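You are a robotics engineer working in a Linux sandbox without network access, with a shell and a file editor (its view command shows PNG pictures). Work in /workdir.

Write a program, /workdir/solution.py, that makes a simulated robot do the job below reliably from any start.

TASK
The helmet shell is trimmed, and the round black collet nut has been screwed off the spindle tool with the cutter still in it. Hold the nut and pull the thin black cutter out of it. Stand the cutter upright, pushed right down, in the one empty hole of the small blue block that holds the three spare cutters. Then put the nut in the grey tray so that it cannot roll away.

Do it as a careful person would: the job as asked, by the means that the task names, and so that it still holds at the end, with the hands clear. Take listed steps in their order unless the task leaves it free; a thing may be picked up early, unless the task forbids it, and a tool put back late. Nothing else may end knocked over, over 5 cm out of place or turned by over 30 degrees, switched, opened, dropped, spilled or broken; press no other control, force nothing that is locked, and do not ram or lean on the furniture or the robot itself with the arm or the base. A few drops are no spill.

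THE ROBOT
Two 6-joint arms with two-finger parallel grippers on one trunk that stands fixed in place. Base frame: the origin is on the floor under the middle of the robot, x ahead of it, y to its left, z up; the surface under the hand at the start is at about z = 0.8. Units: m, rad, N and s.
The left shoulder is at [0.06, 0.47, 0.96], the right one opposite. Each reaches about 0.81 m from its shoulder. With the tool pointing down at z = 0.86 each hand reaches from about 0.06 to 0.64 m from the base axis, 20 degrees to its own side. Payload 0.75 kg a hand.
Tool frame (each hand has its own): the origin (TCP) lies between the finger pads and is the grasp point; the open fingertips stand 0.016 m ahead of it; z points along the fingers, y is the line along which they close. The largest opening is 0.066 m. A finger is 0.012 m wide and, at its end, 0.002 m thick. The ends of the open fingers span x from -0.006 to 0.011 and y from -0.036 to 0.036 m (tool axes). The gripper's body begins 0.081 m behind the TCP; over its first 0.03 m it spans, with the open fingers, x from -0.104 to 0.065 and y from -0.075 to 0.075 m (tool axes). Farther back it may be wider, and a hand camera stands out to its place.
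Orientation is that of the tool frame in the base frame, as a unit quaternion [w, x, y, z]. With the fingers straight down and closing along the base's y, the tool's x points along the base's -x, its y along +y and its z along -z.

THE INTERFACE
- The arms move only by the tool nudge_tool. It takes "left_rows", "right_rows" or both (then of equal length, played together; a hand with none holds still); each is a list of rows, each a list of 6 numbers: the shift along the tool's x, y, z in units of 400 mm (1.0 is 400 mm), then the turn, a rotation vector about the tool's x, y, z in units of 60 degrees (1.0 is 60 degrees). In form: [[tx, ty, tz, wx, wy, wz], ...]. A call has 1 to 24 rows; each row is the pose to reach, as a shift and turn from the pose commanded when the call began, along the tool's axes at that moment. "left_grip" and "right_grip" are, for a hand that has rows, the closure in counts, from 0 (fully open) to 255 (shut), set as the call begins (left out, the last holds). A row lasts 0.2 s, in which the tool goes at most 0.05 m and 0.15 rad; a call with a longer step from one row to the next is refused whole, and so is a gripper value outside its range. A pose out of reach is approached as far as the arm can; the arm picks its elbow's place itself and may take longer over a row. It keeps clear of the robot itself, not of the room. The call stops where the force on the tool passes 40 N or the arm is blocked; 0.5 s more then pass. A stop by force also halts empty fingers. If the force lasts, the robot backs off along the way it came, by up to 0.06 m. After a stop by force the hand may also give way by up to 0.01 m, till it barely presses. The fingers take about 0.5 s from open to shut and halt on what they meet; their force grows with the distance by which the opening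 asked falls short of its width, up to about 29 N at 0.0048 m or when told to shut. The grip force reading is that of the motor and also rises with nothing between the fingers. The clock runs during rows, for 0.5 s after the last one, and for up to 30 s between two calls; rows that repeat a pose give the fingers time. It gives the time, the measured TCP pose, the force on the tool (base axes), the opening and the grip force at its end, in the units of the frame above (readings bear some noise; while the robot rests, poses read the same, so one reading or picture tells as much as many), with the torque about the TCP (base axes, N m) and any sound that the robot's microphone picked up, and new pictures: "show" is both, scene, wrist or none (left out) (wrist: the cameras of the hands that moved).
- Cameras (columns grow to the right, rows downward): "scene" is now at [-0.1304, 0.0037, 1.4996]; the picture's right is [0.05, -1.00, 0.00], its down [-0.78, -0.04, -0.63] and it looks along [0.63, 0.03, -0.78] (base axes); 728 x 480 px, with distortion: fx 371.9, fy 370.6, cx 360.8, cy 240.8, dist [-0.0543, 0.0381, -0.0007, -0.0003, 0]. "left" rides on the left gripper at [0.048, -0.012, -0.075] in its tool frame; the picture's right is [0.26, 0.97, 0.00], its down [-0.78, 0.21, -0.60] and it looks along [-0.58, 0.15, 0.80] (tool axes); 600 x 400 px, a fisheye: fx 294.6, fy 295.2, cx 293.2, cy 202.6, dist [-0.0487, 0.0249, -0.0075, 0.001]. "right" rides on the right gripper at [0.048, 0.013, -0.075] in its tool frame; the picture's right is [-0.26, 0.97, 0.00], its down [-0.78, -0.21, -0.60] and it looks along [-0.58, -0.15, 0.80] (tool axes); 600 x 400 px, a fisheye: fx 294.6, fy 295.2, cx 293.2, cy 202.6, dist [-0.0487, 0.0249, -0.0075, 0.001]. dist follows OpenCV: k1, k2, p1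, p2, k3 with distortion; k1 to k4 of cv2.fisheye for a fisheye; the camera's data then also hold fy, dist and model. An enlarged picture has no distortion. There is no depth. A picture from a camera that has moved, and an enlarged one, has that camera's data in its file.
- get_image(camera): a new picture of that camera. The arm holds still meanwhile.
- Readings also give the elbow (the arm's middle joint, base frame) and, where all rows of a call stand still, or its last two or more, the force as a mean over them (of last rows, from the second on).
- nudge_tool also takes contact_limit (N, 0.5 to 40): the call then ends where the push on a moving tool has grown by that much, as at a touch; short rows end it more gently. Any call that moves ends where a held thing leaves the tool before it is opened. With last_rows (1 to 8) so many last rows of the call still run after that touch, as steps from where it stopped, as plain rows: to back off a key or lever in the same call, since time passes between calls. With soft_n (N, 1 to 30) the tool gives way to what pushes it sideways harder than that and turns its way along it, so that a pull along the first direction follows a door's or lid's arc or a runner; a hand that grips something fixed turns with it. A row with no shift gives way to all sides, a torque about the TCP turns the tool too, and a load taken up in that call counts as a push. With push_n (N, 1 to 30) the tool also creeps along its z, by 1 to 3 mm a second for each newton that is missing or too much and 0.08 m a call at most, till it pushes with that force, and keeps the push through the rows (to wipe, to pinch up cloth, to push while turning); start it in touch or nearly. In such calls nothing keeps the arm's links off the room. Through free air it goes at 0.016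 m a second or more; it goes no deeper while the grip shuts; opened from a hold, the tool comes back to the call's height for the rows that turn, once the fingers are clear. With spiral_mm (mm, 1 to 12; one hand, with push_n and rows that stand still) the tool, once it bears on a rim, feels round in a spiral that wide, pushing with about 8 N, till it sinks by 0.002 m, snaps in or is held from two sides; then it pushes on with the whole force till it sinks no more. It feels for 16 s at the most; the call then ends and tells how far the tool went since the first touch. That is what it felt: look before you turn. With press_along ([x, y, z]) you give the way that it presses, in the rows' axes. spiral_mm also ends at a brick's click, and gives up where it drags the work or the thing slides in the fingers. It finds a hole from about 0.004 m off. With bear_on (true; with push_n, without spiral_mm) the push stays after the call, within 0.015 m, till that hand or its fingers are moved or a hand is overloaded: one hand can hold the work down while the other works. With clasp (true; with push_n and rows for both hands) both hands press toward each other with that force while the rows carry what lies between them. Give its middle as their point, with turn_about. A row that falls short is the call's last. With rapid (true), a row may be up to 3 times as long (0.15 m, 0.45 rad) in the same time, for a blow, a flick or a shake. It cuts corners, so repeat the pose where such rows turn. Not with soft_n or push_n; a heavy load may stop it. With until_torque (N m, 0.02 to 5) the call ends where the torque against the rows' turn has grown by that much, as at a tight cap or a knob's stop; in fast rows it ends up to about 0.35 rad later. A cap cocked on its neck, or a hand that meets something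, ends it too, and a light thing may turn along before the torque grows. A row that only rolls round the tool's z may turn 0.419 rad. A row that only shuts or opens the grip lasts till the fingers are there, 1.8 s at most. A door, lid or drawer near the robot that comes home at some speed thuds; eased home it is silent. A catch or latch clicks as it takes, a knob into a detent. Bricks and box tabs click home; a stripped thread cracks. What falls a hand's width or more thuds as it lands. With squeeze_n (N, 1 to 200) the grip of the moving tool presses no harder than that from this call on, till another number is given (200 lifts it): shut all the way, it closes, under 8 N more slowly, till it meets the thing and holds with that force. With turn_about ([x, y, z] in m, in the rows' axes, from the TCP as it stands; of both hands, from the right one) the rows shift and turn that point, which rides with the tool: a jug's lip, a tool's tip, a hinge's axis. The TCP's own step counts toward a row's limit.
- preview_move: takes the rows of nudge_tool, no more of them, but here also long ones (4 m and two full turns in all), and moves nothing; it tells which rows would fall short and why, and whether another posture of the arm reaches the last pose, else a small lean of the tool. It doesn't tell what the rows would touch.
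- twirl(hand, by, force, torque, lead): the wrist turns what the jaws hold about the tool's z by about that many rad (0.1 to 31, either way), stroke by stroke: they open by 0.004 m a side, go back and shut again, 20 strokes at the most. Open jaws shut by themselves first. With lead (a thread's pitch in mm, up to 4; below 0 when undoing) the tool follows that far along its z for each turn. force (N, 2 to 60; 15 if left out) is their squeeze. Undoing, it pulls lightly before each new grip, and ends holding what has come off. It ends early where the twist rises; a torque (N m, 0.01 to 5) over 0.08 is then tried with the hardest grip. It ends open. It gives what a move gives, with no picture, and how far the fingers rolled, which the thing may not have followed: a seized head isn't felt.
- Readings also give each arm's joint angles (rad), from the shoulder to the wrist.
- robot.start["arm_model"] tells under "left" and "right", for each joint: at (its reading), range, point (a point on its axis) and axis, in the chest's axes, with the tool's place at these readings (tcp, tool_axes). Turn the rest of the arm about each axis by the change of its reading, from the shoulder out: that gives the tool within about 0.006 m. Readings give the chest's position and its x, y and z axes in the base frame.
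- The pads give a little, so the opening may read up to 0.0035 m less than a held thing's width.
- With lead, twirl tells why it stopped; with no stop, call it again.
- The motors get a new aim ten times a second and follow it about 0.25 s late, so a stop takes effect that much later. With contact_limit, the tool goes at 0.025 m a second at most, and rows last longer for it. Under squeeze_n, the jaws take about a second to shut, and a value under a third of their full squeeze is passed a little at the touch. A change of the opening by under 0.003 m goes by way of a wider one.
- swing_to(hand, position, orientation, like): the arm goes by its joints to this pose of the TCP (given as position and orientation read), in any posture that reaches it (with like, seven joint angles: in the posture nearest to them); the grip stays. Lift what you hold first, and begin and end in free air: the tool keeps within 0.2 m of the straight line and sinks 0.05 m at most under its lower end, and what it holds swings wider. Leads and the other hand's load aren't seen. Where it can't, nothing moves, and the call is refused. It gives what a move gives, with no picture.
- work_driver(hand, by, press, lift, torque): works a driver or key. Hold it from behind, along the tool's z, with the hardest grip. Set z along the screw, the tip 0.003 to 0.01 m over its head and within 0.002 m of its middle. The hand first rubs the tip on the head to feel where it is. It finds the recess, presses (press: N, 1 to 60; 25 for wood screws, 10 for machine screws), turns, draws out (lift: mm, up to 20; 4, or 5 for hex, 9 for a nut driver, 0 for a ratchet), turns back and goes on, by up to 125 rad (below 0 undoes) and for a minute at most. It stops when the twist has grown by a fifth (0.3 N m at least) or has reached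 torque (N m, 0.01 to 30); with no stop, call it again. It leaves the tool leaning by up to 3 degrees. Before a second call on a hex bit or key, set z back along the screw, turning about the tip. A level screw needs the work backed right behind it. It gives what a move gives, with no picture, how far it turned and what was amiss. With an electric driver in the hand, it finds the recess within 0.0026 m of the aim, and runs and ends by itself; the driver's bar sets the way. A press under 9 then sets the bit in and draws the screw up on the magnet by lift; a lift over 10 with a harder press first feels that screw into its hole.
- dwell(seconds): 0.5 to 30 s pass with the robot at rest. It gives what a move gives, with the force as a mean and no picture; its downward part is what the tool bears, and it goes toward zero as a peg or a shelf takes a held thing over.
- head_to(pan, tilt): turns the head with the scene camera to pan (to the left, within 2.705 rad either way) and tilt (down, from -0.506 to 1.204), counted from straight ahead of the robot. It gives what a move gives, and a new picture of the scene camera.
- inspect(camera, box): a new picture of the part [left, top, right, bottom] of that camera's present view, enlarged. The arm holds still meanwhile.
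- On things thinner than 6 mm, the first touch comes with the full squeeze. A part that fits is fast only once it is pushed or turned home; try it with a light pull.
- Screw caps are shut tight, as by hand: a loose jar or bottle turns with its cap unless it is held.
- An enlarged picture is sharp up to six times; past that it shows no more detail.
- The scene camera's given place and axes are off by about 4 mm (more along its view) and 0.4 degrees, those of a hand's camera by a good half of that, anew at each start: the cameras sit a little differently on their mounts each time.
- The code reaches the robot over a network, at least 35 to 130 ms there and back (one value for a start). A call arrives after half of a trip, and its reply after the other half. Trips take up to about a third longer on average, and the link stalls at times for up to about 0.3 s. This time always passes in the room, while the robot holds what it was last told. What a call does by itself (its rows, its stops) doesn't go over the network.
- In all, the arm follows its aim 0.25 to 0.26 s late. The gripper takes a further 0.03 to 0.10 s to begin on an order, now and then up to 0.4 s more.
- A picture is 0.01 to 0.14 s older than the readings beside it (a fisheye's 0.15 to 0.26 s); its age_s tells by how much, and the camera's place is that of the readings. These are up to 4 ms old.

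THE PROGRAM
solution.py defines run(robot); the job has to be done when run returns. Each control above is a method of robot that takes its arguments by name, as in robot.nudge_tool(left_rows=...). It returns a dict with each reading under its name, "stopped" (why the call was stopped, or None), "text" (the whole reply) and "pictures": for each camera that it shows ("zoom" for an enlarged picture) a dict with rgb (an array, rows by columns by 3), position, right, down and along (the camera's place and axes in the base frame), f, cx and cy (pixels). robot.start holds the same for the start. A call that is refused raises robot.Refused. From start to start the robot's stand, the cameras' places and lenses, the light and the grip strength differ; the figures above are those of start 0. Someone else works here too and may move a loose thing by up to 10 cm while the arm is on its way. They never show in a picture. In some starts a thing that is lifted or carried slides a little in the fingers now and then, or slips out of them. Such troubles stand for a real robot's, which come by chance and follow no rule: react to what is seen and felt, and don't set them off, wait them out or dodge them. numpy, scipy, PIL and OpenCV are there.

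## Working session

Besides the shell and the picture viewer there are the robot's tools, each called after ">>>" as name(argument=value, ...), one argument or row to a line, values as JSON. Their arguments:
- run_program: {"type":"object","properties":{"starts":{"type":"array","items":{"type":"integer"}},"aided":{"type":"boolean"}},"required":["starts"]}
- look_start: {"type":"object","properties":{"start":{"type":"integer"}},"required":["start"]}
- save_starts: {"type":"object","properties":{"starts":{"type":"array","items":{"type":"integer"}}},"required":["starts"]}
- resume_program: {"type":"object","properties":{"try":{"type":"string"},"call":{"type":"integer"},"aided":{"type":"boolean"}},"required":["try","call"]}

Start 0 reads:
t: 0.0
left_position: [0.3416, 0.0939, 1.0137]
left_orientation: [-0.004, 0.0, 1.0, 0.006]
left_force: [0.4, -0.9, 0.1]
left_ft_torque: [0.02, 0.05, 0.01]
left_opening: 0.066
left_grasp_force: 0.0
left_joint angles: [0.929, 0.403, 0.0, 1.162, 0.0, 1.59, 0.927]
left_elbow: [0.164, 0.3319, 1.212]
right_position: [0.3297, -0.1297, 1.0143]
right_orientation: [-0.004, -0.001, 1.0, -0.004]
right_force: [0.3, 0.5, -0.4]
right_ft_torque: [0.0, 0.01, 0.01]
right_opening: 0.066
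right_grasp_force: 0.1
right_joint angles: [0.901, 0.271, 0.0, 1.365, 0.002, 1.52, 0.897]
right_elbow: [0.145, -0.3621, 1.2329]
chest position: [-0.0001, -0.0, 0.96]
chest axes: [[1.0, 0.0, 0.0], [0.0, 1.0, 0.0], [0.0, 0.0, 1.0]]
head pan, tilt: [0.047, 0.894]
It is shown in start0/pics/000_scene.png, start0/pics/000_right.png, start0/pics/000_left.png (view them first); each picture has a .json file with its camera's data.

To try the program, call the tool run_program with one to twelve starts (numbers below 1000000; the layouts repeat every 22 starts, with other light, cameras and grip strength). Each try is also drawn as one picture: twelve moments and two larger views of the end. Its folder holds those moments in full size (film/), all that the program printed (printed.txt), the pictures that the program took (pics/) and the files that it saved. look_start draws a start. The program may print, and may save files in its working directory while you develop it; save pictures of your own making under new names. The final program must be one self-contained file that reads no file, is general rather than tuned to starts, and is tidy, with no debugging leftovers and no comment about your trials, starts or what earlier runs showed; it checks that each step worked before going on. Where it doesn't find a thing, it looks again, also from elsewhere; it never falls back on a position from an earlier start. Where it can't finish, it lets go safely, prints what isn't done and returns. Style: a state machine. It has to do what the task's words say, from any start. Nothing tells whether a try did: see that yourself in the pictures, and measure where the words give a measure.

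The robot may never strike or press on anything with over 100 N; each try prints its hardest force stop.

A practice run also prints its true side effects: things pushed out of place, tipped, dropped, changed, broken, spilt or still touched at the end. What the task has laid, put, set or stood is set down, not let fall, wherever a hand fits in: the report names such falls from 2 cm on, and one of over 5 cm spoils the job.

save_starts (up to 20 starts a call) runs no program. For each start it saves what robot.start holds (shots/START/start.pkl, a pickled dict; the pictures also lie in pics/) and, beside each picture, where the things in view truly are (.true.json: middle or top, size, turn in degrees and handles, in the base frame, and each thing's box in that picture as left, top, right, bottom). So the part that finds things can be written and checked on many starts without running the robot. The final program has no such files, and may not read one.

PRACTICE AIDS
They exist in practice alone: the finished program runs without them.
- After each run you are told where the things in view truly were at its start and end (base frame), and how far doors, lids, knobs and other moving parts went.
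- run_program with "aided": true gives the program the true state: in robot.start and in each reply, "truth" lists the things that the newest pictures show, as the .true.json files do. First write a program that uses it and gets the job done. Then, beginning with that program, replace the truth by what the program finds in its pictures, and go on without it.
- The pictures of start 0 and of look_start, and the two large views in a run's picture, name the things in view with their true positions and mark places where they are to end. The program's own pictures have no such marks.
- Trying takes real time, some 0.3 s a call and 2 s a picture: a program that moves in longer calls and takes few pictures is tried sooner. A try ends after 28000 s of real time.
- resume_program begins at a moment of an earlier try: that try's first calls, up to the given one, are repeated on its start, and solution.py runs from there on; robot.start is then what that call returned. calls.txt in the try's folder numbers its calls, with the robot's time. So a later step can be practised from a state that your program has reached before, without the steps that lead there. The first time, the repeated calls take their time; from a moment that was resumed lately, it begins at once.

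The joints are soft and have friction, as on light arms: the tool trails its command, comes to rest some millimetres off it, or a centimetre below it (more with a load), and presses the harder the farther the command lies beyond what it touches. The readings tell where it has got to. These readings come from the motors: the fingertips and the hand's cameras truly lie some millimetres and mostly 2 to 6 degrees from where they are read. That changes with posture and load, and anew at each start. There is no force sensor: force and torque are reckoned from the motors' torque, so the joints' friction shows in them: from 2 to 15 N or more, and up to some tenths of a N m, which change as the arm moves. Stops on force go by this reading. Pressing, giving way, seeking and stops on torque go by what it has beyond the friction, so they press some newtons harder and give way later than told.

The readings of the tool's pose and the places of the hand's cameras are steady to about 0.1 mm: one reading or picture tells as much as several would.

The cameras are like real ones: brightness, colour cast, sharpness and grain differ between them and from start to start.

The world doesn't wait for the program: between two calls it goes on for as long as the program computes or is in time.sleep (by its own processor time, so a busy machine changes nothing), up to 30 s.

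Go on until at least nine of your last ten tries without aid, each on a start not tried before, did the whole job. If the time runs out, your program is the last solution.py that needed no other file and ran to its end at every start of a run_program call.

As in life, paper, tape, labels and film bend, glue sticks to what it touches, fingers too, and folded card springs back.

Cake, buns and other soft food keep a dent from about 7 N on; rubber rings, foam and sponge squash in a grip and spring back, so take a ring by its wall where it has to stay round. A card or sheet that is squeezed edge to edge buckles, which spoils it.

```bash
cd /workdir; ls -laR . | head -50; for f in start0/pics/*.json; do echo $f; cat $f; echo; done; nproc; free -g; python3 -c "import cv2, scipy, numpy; print(cv2.__version__, scipy.__version__, numpy.__version__)"
```

```text
.:
total 16
drwxr-xr-x  4 agent agent 4096 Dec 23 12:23 .
drwxr-xr-x 22 root  root  4096 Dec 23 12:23 ..
drwxr-xr-x  2 agent agent 4096 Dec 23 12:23 pics
drwxr-xr-x  3 agent agent 4096 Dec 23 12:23 start0

./pics:
total 8
drwxr-xr-x 2 agent agent 4096 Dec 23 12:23 .
drwxr-xr-x 4 agent agent 4096 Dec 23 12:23 ..

./start0:
total 12
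drwxr-xr-x 3 agent agent 4096 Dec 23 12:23 .
drwxr-xr-x 4 agent agent 4096 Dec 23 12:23 ..
drwxr-xr-x 2 agent agent 4096 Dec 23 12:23 pics

./start0/pics:
total 1156
drwxr-xr-x 2 agent agent   4096 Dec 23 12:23 .
drwxr-xr-x 3 agent agent   4096 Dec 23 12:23 ..
-rw-r--r-- 1 agent agent    272 Jan  1  1970 000_left.json
-rw-r--r-- 1 agent agent 332542 Jan  1  1970 000_left.png
-rw-r--r-- 1 agent agent    275 Jan  1  1970 000_right.json
-rw-r--r-- 1 agent agent 335263 Jan  1  1970 000_right.png
-rw-r--r-- 1 agent agent    277 Jan  1  1970 000_scene.json
-rw-r--r-- 1 agent agent 489774 Jan  1  1970 000_scene.png
start0/pics/000_left.json
{"position": [0.2947, 0.0799, 1.0893], "right": [-0.2554, 0.9667, 0.0149], "down": [0.7809, 0.1971, 0.5927], "along": [0.5701, 0.163, -0.8053], "f": 294.6, "cx": 293.2, "cy": 202.6, "fy": 295.2, "dist": [-0.0487, 0.0249, -0.0075, 0.001], "model": "fisheye", "age_s": 0.22}
start0/pics/000_right.json
{"position": [0.2831, -0.116, 1.0903], "right": [0.2542, 0.9671, -0.0101], "down": [0.7817, -0.1992, 0.591], "along": [0.5695, -0.1581, -0.8066], "f": 294.6, "cx": 293.2, "cy": 202.6, "fy": 295.2, "dist": [-0.0487, 0.0249, -0.0075, 0.001], "model": "fisheye", "age_s": 0.239}
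start0/pics/000_scene.json
{"position": [-0.1304, 0.0037, 1.4996], "right": [0.048, -0.9988, 0.0], "down": [-0.778, -0.0374, -0.6271], "along": [0.6264, 0.0301, -0.7789], "f": 371.9, "cx": 360.8, "cy": 240.8, "fy": 370.6, "dist": [-0.0543, 0.0381, -0.0007, -0.0003, 0], "model": "radial", "age_s": 0.024}
2
               total        used        free      shared  buff/cache   available
Mem:               3           0           3           0           0           3
Swap:              0           0           0
4.12.0 1.16.1 2.3.5
```

View /workdir/start0/pics/000_scene.png

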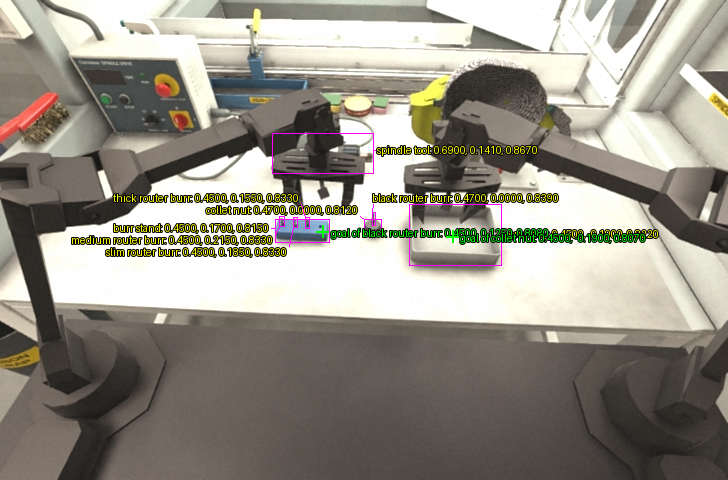

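View /workdir/start0/pics/000_right.png

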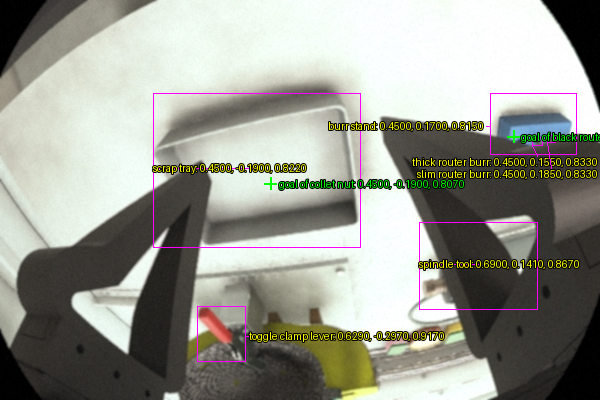

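View /workdir/start0/pics/000_left.png

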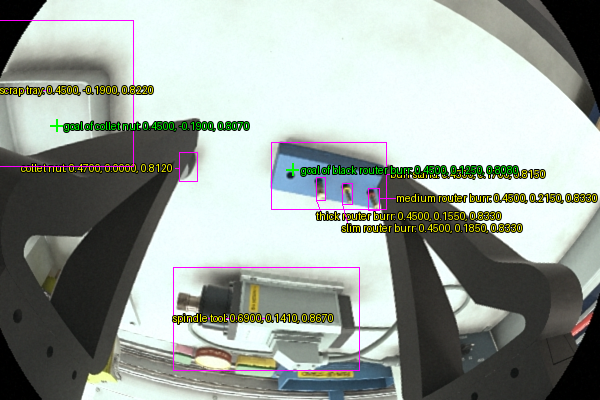

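>>> save_starts(
  starts=[0,1,2,3,4,5,6,7,8,9,10,11,12,13,14,15,16,17,18,19],
)

```text
shots/0: start.pkl, pics/000_scene.true.json, pics/000_right.true.json, pics/000_left.true.json
shots/1: start.pkl, pics/000_scene.true.json, pics/000_right.true.json, pics/000_left.true.json
shots/2: start.pkl, pics/000_scene.true.json, pics/000_right.true.json, pics/000_left.true.json
shots/3: start.pkl, pics/000_scene.true.json, pics/000_right.true.json, pics/000_left.true.json
shots/4: start.pkl, pics/000_scene.true.json, pics/000_right.true.json, pics/000_left.true.json
shots/5: start.pkl, pics/000_scene.true.json, pics/000_right.true.json, pics/000_left.true.json
shots/6: start.pkl, pics/000_scene.true.json, pics/000_right.true.json, pics/000_left.true.json
shots/7: start.pkl, pics/000_scene.true.json, pics/000_right.true.json, pics/000_left.true.json
shots/8: start.pkl, pics/000_scene.true.json, pics/000_right.true.json, pics/000_left.true.json
shots/9: start.pkl, pics/000_scene.true.json, pics/000_right.true.json, pics/000_left.true.json
shots/10: start.pkl, pics/000_scene.true.json, pics/000_right.true.json, pics/000_left.true.json
shots/11: start.pkl, pics/000_scene.true.json, pics/000_right.true.json, pics/000_left.true.json
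shots/12: start.pkl, pics/000_scene.true.json, pics/000_right.true.json, pics/000_left.true.json
shots/13: start.pkl, pics/000_scene.true.json, pics/000_right.true.json, pics/000_left.true.json
shots/14: start.pkl, pics/000_scene.true.json, pics/000_right.true.json, pics/000_left.true.json
shots/15: start.pkl, pics/000_scene.true.json, pics/000_right.true.json, pics/000_left.true.json
shots/16: start.pkl, pics/000_scene.true.json, pics/000_right.true.json, pics/000_left.true.json
shots/17: start.pkl, pics/000_scene.true.json, pics/000_right.true.json, pics/000_left.true.json
shots/18: start.pkl, pics/000_scene.true.json, pics/000_right.true.json, pics/000_left.true.json
shots/19: start.pkl, pics/000_scene.true.json, pics/000_right.true.json, pics/000_left.true.json
```

>>> look_start(
  start=1,
)

```text
t: 0.0
left_position: [0.3345, 0.1158, 1.0142]
left_orientation: [-0.004, 0.001, 1.0, 0.006]
left_force: [-0.2, 1.1, -0.6]
left_ft_torque: [-0.03, -0.08, 0.0]
left_opening: 0.066
left_grasp_force: 0.0
left_joint angles: [0.911, 0.323, 0.0, 1.288, 0.0, 1.546, 0.909]
left_elbow: [0.1531, 0.35, 1.2258]
right_position: [0.2812, -0.2156, 1.1382]
right_orientation: [-0.003, -0.001, 1.0, -0.005]
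right_force: [0.9, -0.4, 0.8]
right_ft_torque: [-0.02, 0.02, -0.02]
right_opening: 0.066
right_grasp_force: 0.1
right_joint angles: [0.855, -0.035, 0.0, 1.349, 0.0, 1.838, 0.853]
right_elbow: [0.0922, -0.433, 1.2622]
chest position: [0.0001, 0.0, 0.96]
chest axes: [[1.0, 0.0, 0.0], [0.0, 1.0, 0.0], [0.0, 0.0, 1.0]]
head pan, tilt: [0.047, 0.853]
pictures: runs/002_start1/pics/000_scene.png, runs/002_start1/pics/000_right.png, runs/002_start1/pics/000_left.png
```

```bash
cd /workdir; cat shots/0/pics/000_scene.true.json; echo; ls shots/0/pics; python3 -c "
import pickle
d=pickle.load(open('shots/0/start.pkl','rb'))
for k,v in d.items():
    if k=='pictures':
        for c,p in v.items(): print(c,{a:(b if a!='rgb' else b.shape) for a,b in p.items()})
    else: print(k,repr(v))
"
```

```text
{"time_s": 0.0, "things": [{"name": "collet nut", "centre": [0.47, 0.0, 0.812], "size": [0.042, 0.04, 0.024], "yaw": -90.0, "tilt": 0, "foot_top_z": [0.8, 0.823], "box": [364, 219, 381, 236]}, {"name": "black router burr", "centre": [0.47, 0.0, 0.839], "size": [0.008, 0.008, 0.05], "yaw": -90.0, "tilt": 0, "foot_top_z": [0.814, 0.864], "box": [372, 212, 375, 225]}, {"name": "fourth burr stand hole", "top": [0.45, 0.125, 0.808], "size": [0.009, 0.009], "yaw": -90.0}, {"name": "scrap tray", "centre": [0.45, -0.19, 0.822], "size": [0.2, 0.15, 0.045], "yaw": -90.0, "tilt": 0, "foot_top_z": [0.8, 0.845], "box": [409, 204, 501, 265]}, {"name": "thick router burr", "centre": [0.45, 0.155, 0.833], "size": [0.009, 0.008, 0.05], "yaw": -90.0, "tilt": 0, "foot_top_z": [0.808, 0.858], "box": [305, 217, 309, 228]}, {"name": "slim router burr", "centre": [0.45, 0.185, 0.833], "size": [0.008, 0.008, 0.05], "yaw": -90.0, "tilt": 0, "foot_top_z": [0.808, 0.858], "box": [293, 217, 297, 227]}, {"name":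 "burr stand", "centre": [0.45, 0.17, 0.815], "size": [0.124, 0.044, 0.03], "yaw": -90.0, "tilt": 0, "foot_top_z": [0.8, 0.83], "box": [275, 219, 329, 242]}, {"name": "medium router burr", "centre": [0.45, 0.215, 0.833], "size": [0.008, 0.008, 0.05], "yaw": -90.0, "tilt": 0, "foot_top_z": [0.808, 0.858], "box": [279, 216, 284, 226]}, {"name": "toggle clamp lever", "centre": [0.629, -0.297, 0.917], "handles": [[0.603, -0.297, 0.918]], "moves": "turns", "axis": [0.0, 1.0, 0.0], "pivot": [0.68, -0.297, 0.9], "now": -0.0, "shut_open": [0.0, 62.0]}, {"name": "spindle tool", "centre": [0.69, 0.141, 0.867], "size": [0.092, 0.134, 0.268], "yaw": 0.0, "tilt": 90, "foot_top_z": [0.8, 0.934], "box": [272, 133, 373, 173]}]}
000_left.json
000_left.png
000_left.true.json
000_right.json
000_right.png
000_right.true.json
000_scene.json
000_scene.png
000_scene.true.json
stopped None
text 't: 0.0\nleft_position: [0.3416, 0.0939, 1.0137]\nleft_orientation: [-0.004, 0.0, 1.0, 0.006]\nleft_force: [0.4, -0.9, 0.1]\nleft_ft_torque: [0.02, 0.05, 0.01]\nleft_opening: 0.066\nleft_grasp_force: 0.0\nleft_joint angles: [0.929, 0.403, 0.0, 1.162, 0.0, 1.59, 0.927]\nleft_elbow: [0.164, 0.3319, 1.212]\nright_position: [0.3297, -0.1297, 1.0143]\nright_orientation: [-0.004, -0.001, 1.0, -0.004]\nright_force: [0.3, 0.5, -0.4]\nright_ft_torque: [0.0, 0.01, 0.01]\nright_opening: 0.066\nright_grasp_force: 0.1\nright_joint angles: [0.901, 0.271, 0.0, 1.365, 0.002, 1.52, 0.897]\nright_elbow: [0.145, -0.3621, 1.2329]\nchest position: [-0.0001, -0.0, 0.96]\nchest axes: [[1.0, 0.0, 0.0], [0.0, 1.0, 0.0], [0.0, 0.0, 1.0]]\nhead pan, tilt: [0.047, 0.894]'
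t 0.0
left_position [0.3416, 0.0939, 1.0137]
left_orientation [-0.004, 0.0, 1.0, 0.006]
left_force [0.4, -0.9, 0.1]
left_ft_torque [0.02, 0.05, 0.01]
left_opening 0.066
left_grasp_force 0.0
left_joint angles [0.929, 0.403, 0.0, 1.162, 0.0, 1.59, 0.927]
left_elbow [0.164, 0.3319, 1.212]
right_position [0.3297, -0.1297, 1.0143]
right_orientation [-0.004, -0.001, 1.0, -0.004]
right_force [0.3, 0.5, -0.4]
right_ft_torque [0.0, 0.01, 0.01]
right_opening 0.066
right_grasp_force 0.1
right_joint angles [0.901, 0.271, 0.0, 1.365, 0.002, 1.52, 0.897]
right_elbow [0.145, -0.3621, 1.2329]
chest position [-0.0001, -0.0, 0.96]
chest axes [[1.0, 0.0, 0.0], [0.0, 1.0, 0.0], [0.0, 0.0, 1.0]]
head pan, tilt [0.047, 0.894]
scene {'position': array([-0.1304,  0.0037,  1.4996]), 'right': array([ 0.048 , -0.9988,  0.    ]), 'down': array([-0.778 , -0.0374, -0.6271]), 'along': array([ 0.6264,  0.0301, -0.7789]), 'f': 371.9, 'cx': 360.8, 'cy': 240.8, 'fy': 370.6, 'dist': array([-0.0543,  0.0381, -0.0007, -0.0003,  0.    ]), 'model': 'radial', 'age_s': 0.024, 'rgb': (480, 728, 3)}
right {'position': array([ 0.2831, -0.116 ,  1.0903]), 'right': array([ 0.2542,  0.9671, -0.0101]), 'down': array([ 0.7817, -0.1992,  0.591 ]), 'along': array([ 0.5695, -0.1581, -0.8066]), 'f': 294.6, 'cx': 293.2, 'cy': 202.6, 'fy': 295.2, 'dist': array([-0.0487,  0.0249, -0.0075,  0.001 ]), 'model': 'fisheye', 'age_s': 0.239, 'rgb': (400, 600, 3)}
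left {'position': array([0.2947, 0.0799, 1.0893]), 'right': array([-0.2554,  0.9667,  0.0149]), 'down': array([0.7809, 0.1971, 0.5927]), 'along': array([ 0.5701,  0.163 , -0.8053]), 'f': 294.6, 'cx': 293.2, 'cy': 202.6, 'fy': 295.2, 'dist': array([-0.0487,  0.0249, -0.0075,  0.001 ]), 'model': 'fisheye', 'age_s': 0.22, 'rgb': (400, 600, 3)}
arm_model {'left': {'at': [0.92782, 0.40387, 0.0, 1.16309, 0.00017, 1.5893, 0.92625], 'range': [[-3.05433, 3.05433], [-1.81514, 1.22173], [0.0, 0.0], [0.03491, 3.10669], [-3.05433, 3.05433], [-1.8326, 2.19911], [-3.05433, 3.05433]], 'point': [[0.06, 0.47, -0.048], [0.06, 0.47, 0.0], [0.06, 0.47, 0.0], [0.1635, 0.3318, 0.2524], [0.2834, 0.1717, 0.2532], [0.3434, 0.0917, 0.2536], [0.3425, 0.0929, 0.1489]], 'axis': [[0.0, 0.0, -1.0], [0.8003, 0.5995, 0.0], [0.0, 0.0, 0.0], [0.8003, 0.5995, 0.0], [-0.5995, 0.8003, -0.0038], [0.8003, 0.5995, -0.0001], [0.0089, -0.0116, 0.9999]], 'slides': [False, False, False, False, False, False, False], 'tcp': [0.3417, 0.094, 0.0539], 'tool_axes': [[-1.0, 0.0008, 0.0081], [0.0009, 0.9999, 0.0116], [-0.0081, 0.0116, -0.9999]]}, 'right': {'at': [0.90007, 0.27, 0.0, 1.3645, 0.00192, 1.52036, 0.89727], 'range': [[-3.05433, 3.05433], [-1.81514, 1.22173], [0.0, 0.0], [0.03491, 3.10669], [-3.05433, 3.05433], [-1.8326, 2.19911], [-3.05433, 3.05433]], 'point': [[0.06, -0.47, -0.0481], [0.06, -0.47, 0.0], [0.06, -0.47, 0.0], [0.1454, -0.3624, 0.2732], [0.2695, -0.206, 0.2605], [0.3315, -0.1278, 0.2541], [0.3305, -0.1288, 0.1494]], 'axis': [[0.0, 0.0, 1.0], [-0.7834, 0.6215, 0.0], [0.0, 0.0, 0.0], [-0.7834, 0.6215, 0.0], [0.6203, 0.7818, -0.0637], [-0.7833, 0.6216, 0.002], [-0.0098, -0.0092, -0.9999]], 'slides': [False, False, False, False, False, False, False], 'tcp': [0.3296, -0.1297, 0.0544], 'tool_axes': [[-1.0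, -0.0018, 0.009], [-0.0019, 1.0, -0.0092], [-0.009, -0.0092, -0.9999]]}}
```

>>> save_starts(
  starts=[20,21,22,23,24,25,26,27,28,29,30,31,32,33,34,35,36,37,38,39],
)

```text
shots/20: start.pkl, pics/000_scene.true.json, pics/000_right.true.json, pics/000_left.true.json
shots/21: start.pkl, pics/000_scene.true.json, pics/000_right.true.json, pics/000_left.true.json
shots/22: start.pkl, pics/000_scene.true.json, pics/000_right.true.json, pics/000_left.true.json
shots/23: start.pkl, pics/000_scene.true.json, pics/000_right.true.json, pics/000_left.true.json
shots/24: start.pkl, pics/000_scene.true.json, pics/000_right.true.json, pics/000_left.true.json
shots/25: start.pkl, pics/000_scene.true.json, pics/000_right.true.json, pics/000_left.true.json
shots/26: start.pkl, pics/000_scene.true.json, pics/000_right.true.json, pics/000_left.true.json
shots/27: start.pkl, pics/000_scene.true.json, pics/000_right.true.json, pics/000_left.true.json
shots/28: start.pkl, pics/000_scene.true.json, pics/000_right.true.json, pics/000_left.true.json
shots/29: start.pkl, pics/000_scene.true.json, pics/000_right.true.json, pics/000_left.true.json
shots/30: start.pkl, pics/000_scene.true.json, pics/000_right.true.json, pics/000_left.true.json
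shots/31: start.pkl, pics/000_scene.true.json, pics/000_right.true.json, pics/000_left.true.json
shots/32: start.pkl, pics/000_scene.true.json, pics/000_right.true.json, pics/000_left.true.json
shots/33: start.pkl, pics/000_scene.true.json, pics/000_right.true.json, pics/000_left.true.json
shots/34: start.pkl, pics/000_scene.true.json, pics/000_right.true.json, pics/000_left.true.json
shots/35: start.pkl, pics/000_scene.true.json, pics/000_right.true.json, pics/000_left.true.json
shots/36: start.pkl, pics/000_scene.true.json, pics/000_right.true.json, pics/000_left.true.json
shots/37: start.pkl, pics/000_scene.true.json, pics/000_right.true.json, pics/000_left.true.json
shots/38: start.pkl, pics/000_scene.true.json, pics/000_right.true.json, pics/000_left.true.json
shots/39: start.pkl, pics/000_scene.true.json, pics/000_right.true.json, pics/000_left.true.json
```

```bash
cd /workdir; cat > tab.py <<'E'
import json,pickle,glob
for s in range(40):
    T={}
    for c in ['scene','left','right']:
        for t in json.load(open(f'shots/{s}/pics/000_{c}.true.json'))['things']: T.setdefault(t['name'],t)
    d=pickle.load(open(f'shots/{s}/start.pkl','rb'))
    def f(n):
        t=T.get(n)
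        if not t: return n+':none'
        return f"{t.get('centre',t.get('top'))} {t.get('size')} y{t.get('yaw')} t{t.get('tilt')}"
    print(s,'nut',f('collet nut'),'| burr',f('black router burr'))
    print('    stand',f('burr stand'),'| hole',[ (k,v.get('top'),v['size']) for k,v in T.items() if 'hole' in k])
    print('    tray',f('scrap tray'), '| L',d['left_position'],'R',d['right_position'], d['head pan, tilt'])
    print('    others',[(k,v.get('centre')) for k,v in T.items() if k not in('collet nut','black router burr','burr stand','scrap tray') and 'hole' not in k and 'burr' not in k])
E
python3 tab.py | head -100
python3 -c "
import cv2,numpy as np
ims=[cv2.imread(f'shots/{s}/pics/000_scene.png') for s in range(12)]
cv2.imwrite('m1.png',np.vstack([np.hstack([i[60:330,100:650] for i in ims[k:k+3]]) for k in range(0,12,3)]))
"
```

```text
0 nut [0.47, 0.0, 0.812] [0.042, 0.04, 0.024] y-90.0 t0 | burr [0.47, 0.0, 0.839] [0.008, 0.008, 0.05] y-90.0 t0
    stand [0.45, 0.17, 0.815] [0.124, 0.044, 0.03] y-90.0 t0 | hole [('fourth burr stand hole', [0.45, 0.125, 0.808], [0.009, 0.009])]
    tray [0.45, -0.19, 0.822] [0.2, 0.15, 0.045] y-90.0 t0 | L [0.3416, 0.0939, 1.0137] R [0.3297, -0.1297, 1.0143] [0.047, 0.894]
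    others [('toggle clamp lever', [0.629, -0.297, 0.917]), ('spindle tool', [0.69, 0.141, 0.867])]
1 nut [0.47, -0.05, 0.812] [0.042, 0.04, 0.024] y-90.0 t0 | burr [0.47, -0.05, 0.839] [0.008, 0.008, 0.05] y-90.0 t0
    stand [0.45, 0.12, 0.815] [0.124, 0.044, 0.03] y-90.0 t0 | hole [('fourth burr stand hole', [0.45, 0.075, 0.808], [0.009, 0.009])]
    tray [0.45, -0.24, 0.822] [0.2, 0.15, 0.045] y-90.0 t0 | L [0.3345, 0.1158, 1.0142] R [0.2812, -0.2156, 1.1382] [0.047, 0.853]
    others [('spindle tool', [0.69, 0.091, 0.867]), ('toggle clamp lever', [0.629, -0.347, 0.917])]
2 nut [0.47, 0.05, 0.812] [0.042, 0.04, 0.024] y-90.0 t0 | burr [0.47, 0.05, 0.839] [0.008, 0.008, 0.05] y-90.0 t0
    stand [0.45, 0.22, 0.815] [0.124, 0.044, 0.03] y-90.0 t0 | hole [('fourth burr stand hole', [0.45, 0.175, 0.808], [0.009, 0.009])]
    tray [0.45, -0.14, 0.822] [0.2, 0.15, 0.045] y-90.0 t0 | L [0.3269, 0.1354, 1.0155] R [0.3313, -0.1251, 1.0155] [0.035, 0.99]
    others [('toggle clamp lever', [0.629, -0.247, 0.917]), ('spindle tool', [0.69, 0.191, 0.867])]
3 nut [0.47, 0.0, 0.812] [0.042, 0.04, 0.024] y-90.0 t0 | burr [0.47, 0.0, 0.839] [0.008, 0.008, 0.05] y-90.0 t0
    stand [0.45, 0.17, 0.815] [0.124, 0.044, 0.03] y-90.0 t0 | hole [('fourth burr stand hole', [0.45, 0.125, 0.808], [0.009, 0.009])]
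    tray [0.45, -0.19, 0.822] [0.2, 0.15, 0.045] y-90.0 t0 | L [0.3262, 0.138, 1.0153] R [0.3033, -0.1827, 1.1235] [0.113, 0.682]
    others [('spindle tool', [0.69, 0.141, 0.867]), ('toggle clamp lever', [0.629, -0.297, 0.917])]
4 nut [0.47, -0.05, 0.812] [0.042, 0.04, 0.024] y-90.0 t0 | burr [0.47, -0.05, 0.839] [0.008, 0.008, 0.05] y-90.0 t0
    stand [0.45, 0.12, 0.815] [0.124, 0.044, 0.03] y-90.0 t0 | hole [('fourth burr stand hole', [0.45, 0.075, 0.808], [0.009, 0.009])]
    tray [0.45, -0.24, 0.822] [0.2, 0.15, 0.045] y-90.0 t0 | L [0.3382, 0.1055, 1.0144] R [0.3725, -0.1897, 1.0153] [-0.026, 0.873]
    others [('toggle clamp lever', [0.629, -0.347, 0.917]), ('spindle tool', [0.69, 0.091, 0.867]), ('toggle clamp arm', [0.768, -0.347, 0.916])]
5 nut [0.47, 0.05, 0.812] [0.042, 0.04, 0.024] y-90.0 t0 | burr [0.47, 0.05, 0.839] [0.008, 0.008, 0.05] y-90.0 t0
    stand [0.45, 0.22, 0.815] [0.124, 0.044, 0.03] y-90.0 t0 | hole [('fourth burr stand hole', [0.45, 0.175, 0.808], [0.009, 0.009])]
    tray [0.45, -0.14, 0.822] [0.2, 0.15, 0.045] y-90.0 t0 | L [0.2707, 0.1054, 1.0647] R [0.2728, -0.0998, 1.0719] [-0.108, 0.764]
    others [('toggle clamp lever', [0.629, -0.247, 0.917])]
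6 nut [0.47, 0.0, 0.812] [0.042, 0.04, 0.024] y-90.0 t0 | burr [0.47, 0.0, 0.839] [0.008, 0.008, 0.05] y-90.0 t0
    stand [0.45, 0.17, 0.815] [0.124, 0.044, 0.03] y-90.0 t0 | hole [('fourth burr stand hole', [0.45, 0.125, 0.808], [0.009, 0.009])]
    tray [0.45, -0.19, 0.822] [0.2, 0.15, 0.045] y-90.0 t0 | L [0.3308, 0.1271, 1.0407] R [0.3306, -0.1261, 1.0441] [-0.41, 0.974]
    others [('toggle clamp lever', [0.629, -0.297, 0.917]), ('spindle tool', [0.69, 0.141, 0.867])]
7 nut [0.47, -0.05, 0.812] [0.042, 0.04, 0.024] y-90.0 t0 | burr [0.47, -0.05, 0.839] [0.008, 0.008, 0.05] y-90.0 t0
    stand [0.45, 0.12, 0.815] [0.124, 0.044, 0.03] y-90.0 t0 | hole [('fourth burr stand hole', [0.45, 0.075, 0.808], [0.009, 0.009])]
    tray [0.45, -0.24, 0.822] [0.2, 0.15, 0.045] y-90.0 t0 | L [0.2762, 0.0886, 1.0657] R [0.3555, -0.2204, 1.0153] [-0.476, 0.813]
    others [('toggle clamp lever', [0.629, -0.347, 0.917]), ('toggle clamp arm', [0.768, -0.347, 0.916])]
8 nut [0.47, 0.05, 0.812] [0.042, 0.04, 0.024] y-90.0 t0 | burr [0.47, 0.05, 0.839] [0.008, 0.008, 0.05] y-90.0 t0
    stand [0.45, 0.22, 0.815] [0.124, 0.044, 0.03] y-90.0 t0 | hole [('fourth burr stand hole', [0.45, 0.175, 0.808], [0.009, 0.009])]
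    tray [0.45, -0.14, 0.822] [0.2, 0.15, 0.045] y-90.0 t0 | L [0.3047, 0.1813, 1.0715] R [0.3386, -0.1034, 1.0143] [0.272, 1.094]
    others [('toggle clamp lever', [0.629, -0.247, 0.917]), ('spindle tool', [0.69, 0.191, 0.867])]
9 nut [0.47, 0.0, 0.812] [0.042, 0.04, 0.024] y-90.0 t0 | burr [0.47, 0.0, 0.839] [0.008, 0.008, 0.05] y-90.0 t0
    stand [0.45, 0.17, 0.815] [0.124, 0.044, 0.03] y-90.0 t0 | hole [('fourth burr stand hole', [0.45, 0.125, 0.808], [0.009, 0.009])]
    tray [0.45, -0.19, 0.822] [0.2, 0.15, 0.045] y-90.0 t0 | L [0.3378, 0.1052, 1.0149] R [0.3294, -0.1301, 1.0154] [0.035, 0.768]
    others [('toggle clamp lever', [0.629, -0.297, 0.917]), ('spindle tool', [0.69, 0.141, 0.867])]
10 nut [0.47, -0.05, 0.812] [0.042, 0.04, 0.024] y-90.0 t0 | burr [0.47, -0.05, 0.839] [0.008, 0.008, 0.05] y-90.0 t0
    stand [0.45, 0.12, 0.815] [0.124, 0.044, 0.03] y-90.0 t0 | hole [('fourth burr stand hole', [0.45, 0.075, 0.808], [0.009, 0.009])]
    tray [0.45, -0.24, 0.822] [0.2, 0.15, 0.045] y-90.0 t0 | L [0.3481, 0.0665, 1.0134] R [0.3703, -0.1946, 1.0153] [0.054, 0.791]
    others [('toggle clamp lever', [0.629, -0.347, 0.917]), ('spindle tool', [0.69, 0.091, 0.867]), ('toggle clamp arm', [0.768, -0.347, 0.916])]
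11 nut [0.47, 0.05, 0.812] [0.042, 0.04, 0.024] y-90.0 t0 | burr [0.47, 0.05, 0.839] [0.008, 0.008, 0.05] y-90.0 t0
    stand [0.45, 0.22, 0.815] [0.124, 0.044, 0.03] y-90.0 t0 | hole [('fourth burr stand hole', [0.45, 0.175, 0.808], [0.009, 0.009])]
    tray [0.45, -0.14, 0.822] [0.2, 0.15, 0.045] y-90.0 t0 | L [0.3137, 0.1641, 1.0772] R [0.3315, -0.1237, 1.0539] [0.003, 1.038]
    others [('toggle clamp lever', [0.629, -0.247, 0.917]), ('spindle tool', [0.69, 0.191, 0.867])]
12 nut [0.47, 0.0, 0.812] [0.042, 0.04, 0.024] y-90.0 t0 | burr [0.47, 0.0, 0.839] [0.008, 0.008, 0.05] y-90.0 t0
    stand [0.45, 0.17, 0.815] [0.124, 0.044, 0.03] y-90.0 t0 | hole [('fourth burr stand hole', [0.45, 0.125, 0.808], [0.009, 0.009])]
    tray [0.45, -0.19, 0.822] [0.2, 0.15, 0.045] y-90.0 t0 | L [0.2788, 0.0814, 1.0539] R [0.2649, -0.1179, 1.0861] [-0.304, 0.716]
    others [('toggle clamp lever', [0.629, -0.297, 0.917])]
13 nut [0.47, -0.05, 0.812] [0.042, 0.04, 0.024] y-90.0 t0 | burr [0.47, -0.05, 0.839] [0.008, 0.008, 0.05] y-90.0 t0
    stand [0.45, 0.12, 0.815] [0.124, 0.044, 0.03] y-90.0 t0 | hole [('fourth burr stand hole', [0.45, 0.075, 0.808], [0.009, 0.009])]
    tray [0.45, -0.24, 0.822] [0.2, 0.15, 0.045] y-90.0 t0 | L [0.3333, 0.1182, 1.0151] R [0.3314, -0.2556, 1.071] [-0.045, 0.78]
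    others [('toggle clamp lever', [0.629, -0.347, 0.917]), ('spindle tool', [0.69, 0.091, 0.867])]
14 nut [0.47, 0.05, 0.812] [0.042, 0.04, 0.024] y-90.0 t0 | burr [0.47, 0.05, 0.839] [0.008, 0.008, 0.05] y-90.0 t0
    stand [0.45, 0.22, 0.815] [0.124, 0.044, 0.03] y-90.0 t0 | hole [('fourth burr stand hole', [0.45, 0.175, 0.808], [0.009, 0.009])]
    tray [0.45, -0.14, 0.822] [0.2, 0.15, 0.045] y-90.0 t0 | L [0.2653, 0.1179, 1.0842] R [0.3238, -0.1425, 1.0154] [-0.126, 0.646]
    others [('toggle clamp lever', [0.629, -0.247, 0.917])]
15 nut [0.47, 0.05, 0.812] [0.042, 0.04, 0.024] y-90.0 t0 | burr [0.47, 0.05, 0.839] [0.008, 0.008, 0.05] y-90.0 t0
    stand [0.45, 0.22, 0.815] [0.124, 0.044, 0.03] y-90.0 t0 | hole [('fourth burr stand hole', [0.45, 0.175, 0.808], [0.009, 0.009])]
    tray [0.45, -0.14, 0.822] [0.2, 0.15, 0.045] y-90.0 t0 | L [0.3283, 0.1341, 1.0598] R [0.2711, -0.1023, 1.0876] [0.208, 1.073]
    others [('toggle clamp lever', [0.629, -0.247, 0.917]), ('spindle tool', [0.69, 0.191, 0.867])]
16 nut [0.47, 0.05, 0.812] [0.042, 0.04, 0.024] y-90.0 t0 | burr [0.47, 0.05, 0.839] [0.008, 0.008, 0.05] y-90.0 t0
    stand [0.45, 0.22, 0.815] [0.124, 0.044, 0.03] y-90.0 t0 | hole [('fourth burr stand hole', [0.45, 0.175, 0.808], [0.009, 0.009])]
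    tray [0.45, -0.14, 0.822] [0.2, 0.15, 0.045] y-90.0 t0 | L [0.314, 0.1644, 1.059] R [0.3235, -0.1437, 1.0615] [-0.093, 0.801]
    others [('toggle clamp lever', [0.629, -0.247, 0.917]), ('spindle tool', [0.69, 0.191, 0.867])]
17 nut [0.47, 0.05, 0.812] [0.042, 0.04, 0.024] y-90.0 t0 | burr [0.47, 0.05, 0.839] [0.008, 0.008, 0.05] y-90.0 t0
    stand [0.45, 0.22, 0.815] [0.124, 0.044, 0.03] y-90.0 t0 | hole [('fourth burr stand hole', [0.45, 0.175, 0.808], [0.009, 0.009])]
    tray [0.45, -0.14, 0.822] [0.2, 0.15, 0.045] y-90.0 t0 | L [0.3298, 0.1286, 1.0144] R [0.3332, -0.1191, 1.0553] [-0.054, 0.691]
    others [('toggle clamp lever', [0.629, -0.247, 0.917]), ('spindle tool', [0.69, 0.191, 0.867])]
18 nut [0.47, 0.05, 0.812] [0.042, 0.04, 0.024] y-90.0 t0 | burr [0.47, 0.05, 0.839] [0.008, 0.008, 0.05] y-90.0 t0
    stand [0.45, 0.22, 0.815] [0.124, 0.044, 0.03] y-90.0 t0 | hole [('fourth burr stand hole', [0.45, 0.175, 0.808], [0.009, 0.009])]
    tray [0.45, -0.14, 0.822] [0.2, 0.15, 0.045] y-90.0 t0 | L [0.3915, 0.2075, 1.0148] R [0.3234, -0.1442, 1.0146] [-0.168, 0.953]
    others [('toggle clamp lever', [0.629, -0.247, 0.917]), ('spindle tool', [0.69, 0.191, 0.867])]
19 nut [0.47, 0.05, 0.812] [0.042, 0.04, 0.024] y-90.0 t0 | burr [0.47, 0.05, 0.839] [0.008, 0.008, 0.05] y-90.0 t0
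    stand [0.45, 0.22, 0.815] [0.124, 0.044, 0.03] y-90.0 t0 | hole [('fourth burr stand hole', [0.45, 0.175, 0.808], [0.009, 0.009])]
    tray [0.45, -0.14, 0.822] [0.2, 0.15, 0.045] y-90.0 t0 | L [0.308, 0.1751, 1.0618] R [0.3334, -0.1194, 1.0151] [0.3, 1.026]
    others [('toggle clamp lever', [0.629, -0.247, 0.917]), ('spindle tool', [0.69, 0.191, 0.867])]
20 nut [0.47, 0.05, 0.812] [0.042, 0.04, 0.024] y-90.0 t0 | burr [0.47, 0.05, 0.839] [0.008, 0.008, 0.05] y-90.0 t0
    stand [0.45, 0.22, 0.815] [0.124, 0.044, 0.03] y-90.0 t0 | hole [('fourth burr stand hole', [0.45, 0.175, 0.808], [0.009, 0.009])]
    tray [0.45, -0.14, 0.822] [0.2, 0.15, 0.045] y-90.0 t0 | L [0.3179, 0.157, 1.061] R [0.3389, -0.1018, 1.0139] [0.066, 1.019]
    others [('toggle clamp lever', [0.629, -0.247, 0.917]), ('spindle tool', [0.69, 0.191, 0.867])]
21 nut [0.47, 0.05, 0.812] [0.042, 0.04, 0.024] y-90.0 t0 | burr [0.47, 0.05, 0.839] [0.008, 0.008, 0.05] y-90.0 t0
    stand [0.45, 0.22, 0.815] [0.124, 0.044, 0.03] y-90.0 t0 | hole [('fourth burr stand hole', [0.45, 0.175, 0.808], [0.009, 0.009])]
    tray [0.45, -0.14, 0.822] [0.2, 0.15, 0.045] y-90.0 t0 | L [0.3149, 0.1617, 1.0437] R [0.2736, -0.0955, 1.0881] [-0.01, 0.932]
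    others [('toggle clamp lever', [0.629, -0.247, 0.917]), ('spindle tool', [0.69, 0.191, 0.867])]
22 nut [0.47, 0.0, 0.812] [0.042, 0.04, 0.024] y-90.0 t0 | burr [0.47, 0.0, 0.839] [0.008, 0.008, 0.05] y-90.0 t0
    stand [0.45, 0.17, 0.815] [0.124, 0.044, 0.03] y-90.0 t0 | hole [('fourth burr stand hole', [0.45, 0.125, 0.808], [0.009, 0.009])]
    tray [0.45, -0.19, 0.822] [0.2, 0.15, 0.045] y-90.0 t0 | L [0.322, 0.1482, 1.0601] R [0.3769, -0.1815, 1.0139] [-0.183, 0.679]
    others [('toggle clamp lever', [0.629, -0.297, 0.917]), ('toggle clamp arm', [0.768, -0.297, 0.916]), ('spindle tool', [0.69, 0.141, 0.867])]
23 nut [0.47, -0.05, 0.812] [0.042, 0.04, 0.024] y-90.0 t0 | burr [0.47, -0.05, 0.839] [0.008, 0.008, 0.05] y-90.0 t0
    stand [0.45, 0.12, 0.815] [0.124, 0.044, 0.03] y-90.0 t0 | hole [('fourth burr stand hole', [0.45, 0.075, 0.808], [0.009, 0.009])]
    tray [0.45, -0.24, 0.822] [0.2, 0.15, 0.045] y-90.0 t0 | L [0.3474, 0.0674, 1.0131] R [0.2972, -0.1929, 1.0979] [-0.281, 1.026]
    others [('spindle tool', [0.69, 0.091, 0.867]), ('toggle clamp lever', [0.629, -0.347, 0.917])]
24 nut [0.47, 0.05, 0.812] [0.042, 0.04, 0.024] y-90.0 t0 | burr [0.47, 0.05, 0.839] [0.008, 0.008, 0.05] y-90.0 t0
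    stand [0.45, 0.22, 0.815] [0.124, 0.044, 0.03] y-90.0 t0 | hole [('fourth burr stand hole', [0.45, 0.175, 0.808], [0.009, 0.009])]
    tray [0.45, -0.14, 0.822] [0.2, 0.15, 0.045] y-90.0 t0 | L [0.3022, 0.1844, 1.0773] R [0.274, -0.0964, 1.0747] [-0.161, 0.721]
    others [('toggle clamp lever', [0.629, -0.247, 0.917])]Exception ignored on flushing sys.stdout:
BrokenPipeError: [Errno 32] Broken pipe
```

View /workdir/m1.png

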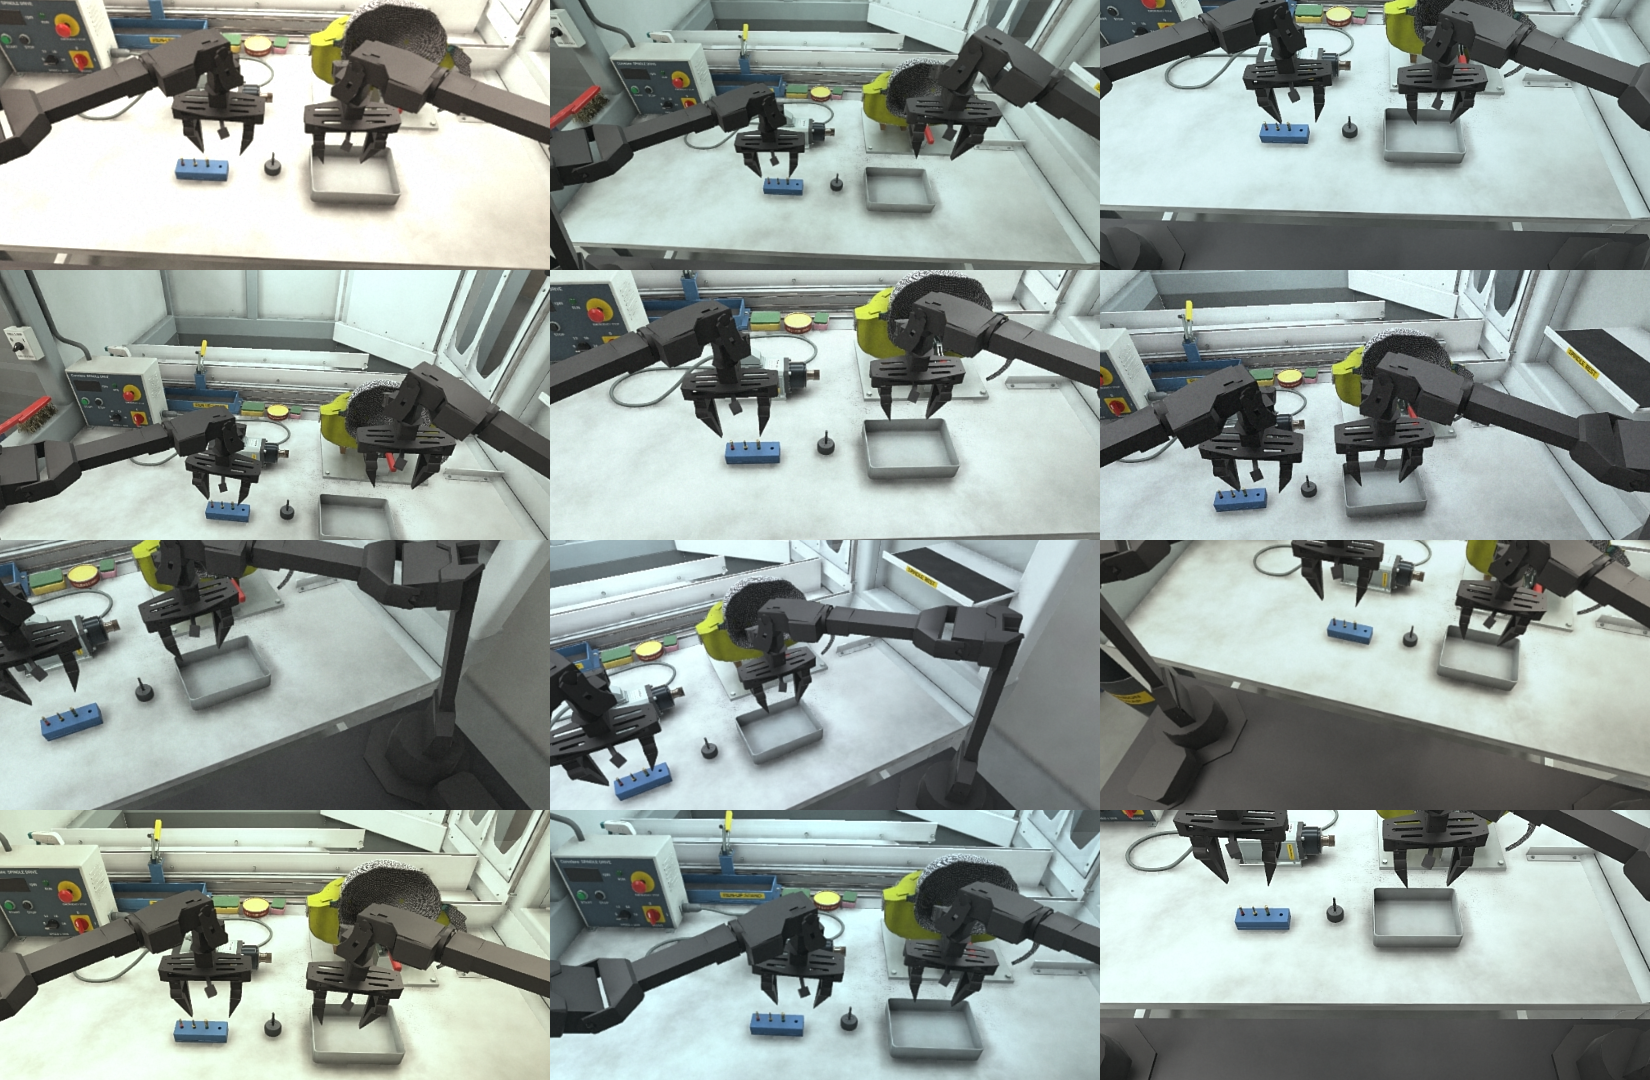

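```bash
cd /workdir; cat > base.py <<'E'
import numpy as np, cv2, pickle
from scipy.spatial.transform import Rotation as Rot

def quat_R(q):
    return Rot.from_quat([q[1], q[2], q[3], q[0]]).as_matrix()
def R_quat(R):
    x,y,z,w=Rot.from_matrix(R).as_quat(); return [w,x,y,z]
DOWN=np.array([[-1.,0,0],[0,1,0],[0,0,-1]])
def rot(axis,deg):
    a=np.array(axis,float); return Rot.from_rotvec(a/np.linalg.norm(a)*np.radians(deg)).as_matrix()
def cam_R(p):
    R=np.column_stack([p['right'],p['down'],p['along']]).astype(float)
    u,_,vt=np.linalg.svd(R); return u@vt
def to_px(p,Xc):
    Xc=np.atleast_2d(Xc); x=Xc[:,0]; y=Xc[:,1]; z=Xc[:,2]
    m=p.get('model'); d=p.get('dist')
    if m=='fisheye':
        r=np.hypot(x,y); t=np.arctan2(r,z)
        s=t*(1+d[0]*t**2+d[1]*t**4+d[2]*t**6+d[3]*t**8)/np.maximum(r,1e-12)
        a,b=x*s,y*s
    else:
        a,b=x/z,y/z
        if d is not None:
            r2=a*a+b*b; k=1+d[0]*r2+d[1]*r2**2+d[4]*r2**3
            a,b=a*k+2*d[2]*a*b+d[3]*(r2+2*a*a), b*k+d[2]*(r2+2*b*b)+2*d[3]*a*b
    return np.column_stack([p['f']*a+p['cx'],p.get('fy',p['f'])*b+p['cy']])
def project(p,X):
    return to_px(p,(np.atleast_2d(X)-np.array(p['position']))@cam_R(p))

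class Arms:
    def __init__(s,robot):
        s.r=robot; s.last=robot.start; s.log=[]
        s.cmd={h:s.pose(h) for h in('left','right')}
    def pose(s,h):
        return np.array(s.last[h+'_position'],float),quat_R(s.last[h+'_orientation'])
    def call(s,name,**k):
        o=getattr(s.r,name)(**k)
        if 'left_position' in o: s.last=o
        s.log.append((name,k,o)); return o
    def move(s,h,p,R=None,step=0.03,turn=0.12,hold=0,**k):
        p0,R0=s.cmd[h]; R=R0 if R is None else R; p=np.array(p,float)
        d=R0.T@(p-p0); w=Rot.from_matrix(R0.T@R).as_rotvec()
        n=max(1,int(np.ceil(max(np.linalg.norm(d)/step,np.linalg.norm(w)/turn))))
        if n+hold>24:
            s.move(h,(p0+p)/2,R0@Rot.from_rotvec(w/2).as_matrix(),step,turn); return s.move(h,p,R,step,turn,hold,**k)
        rows=[list(d*i/n/0.4)+list(w*i/n/np.radians(60)) for i in range(1,n+1)]
        rows+=[rows[-1]]*hold
        if 'grip' in k: k[h+'_grip']=k.pop('grip')
        o=s.call('nudge_tool',**{h+'_rows':rows},**k)
        s.cmd[h]=(p,R)
        q,Q=s.pose(h)
        print(h,'cmd',p.round(4),'err mm',((q-p)*1e3).round(1),'deg',np.degrees(Rot.from_matrix(Q@R.T).as_rotvec()).round(2),'F',o[h+'_force'],'open',o[h+'_opening'],o[h+'_grasp_force'],o['stopped'])
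        return o
    def zoom(s,cam,box):
        return s.call('inspect',camera=cam,box=[int(v) for v in box])['pictures']['zoom']
    def save(s,name='log.pkl'):
        pickle.dump(s.log,open(name,'wb'))
E
cat base.py > solution.py; cat >> solution.py <<'E'
def run(robot):
    A=Arms(robot)
    o=A.call('head_to',pan=0.0,tilt=0.86); print(o['text']); p=o['pictures']['scene']
    for X in ([0.47,0,0.83],[0.45,0.17,0.83]):
        u=project(p,X)[0]; z=A.zoom('scene',[u[0]-45,u[1]-30,u[0]+45,u[1]+30]); print({k:(v if k!='rgb' else v.shape) for k,v in z.items()})
    print(A.log[-1][2]['text'])
    A.move('right',[0.33,-0.25,1.02],DOWN)
    o=A.move('left',[0.45,0.125,0.90],DOWN,show='both'); print(o['text'])
    A.zoom('left',[200,80,400,280])
    A.move('left',[0.47,0.0,0.93],DOWN)
    o=A.move('left',[0.47,0.0,0.90],DOWN,show='both')
    A.zoom('left',[200,20,400,220])
    o=A.move('left',[0.47,0.0,0.92],DOWN,grip=255,hold=4,show='wrist')
    A.save()
E
```

```text
(no output)
```

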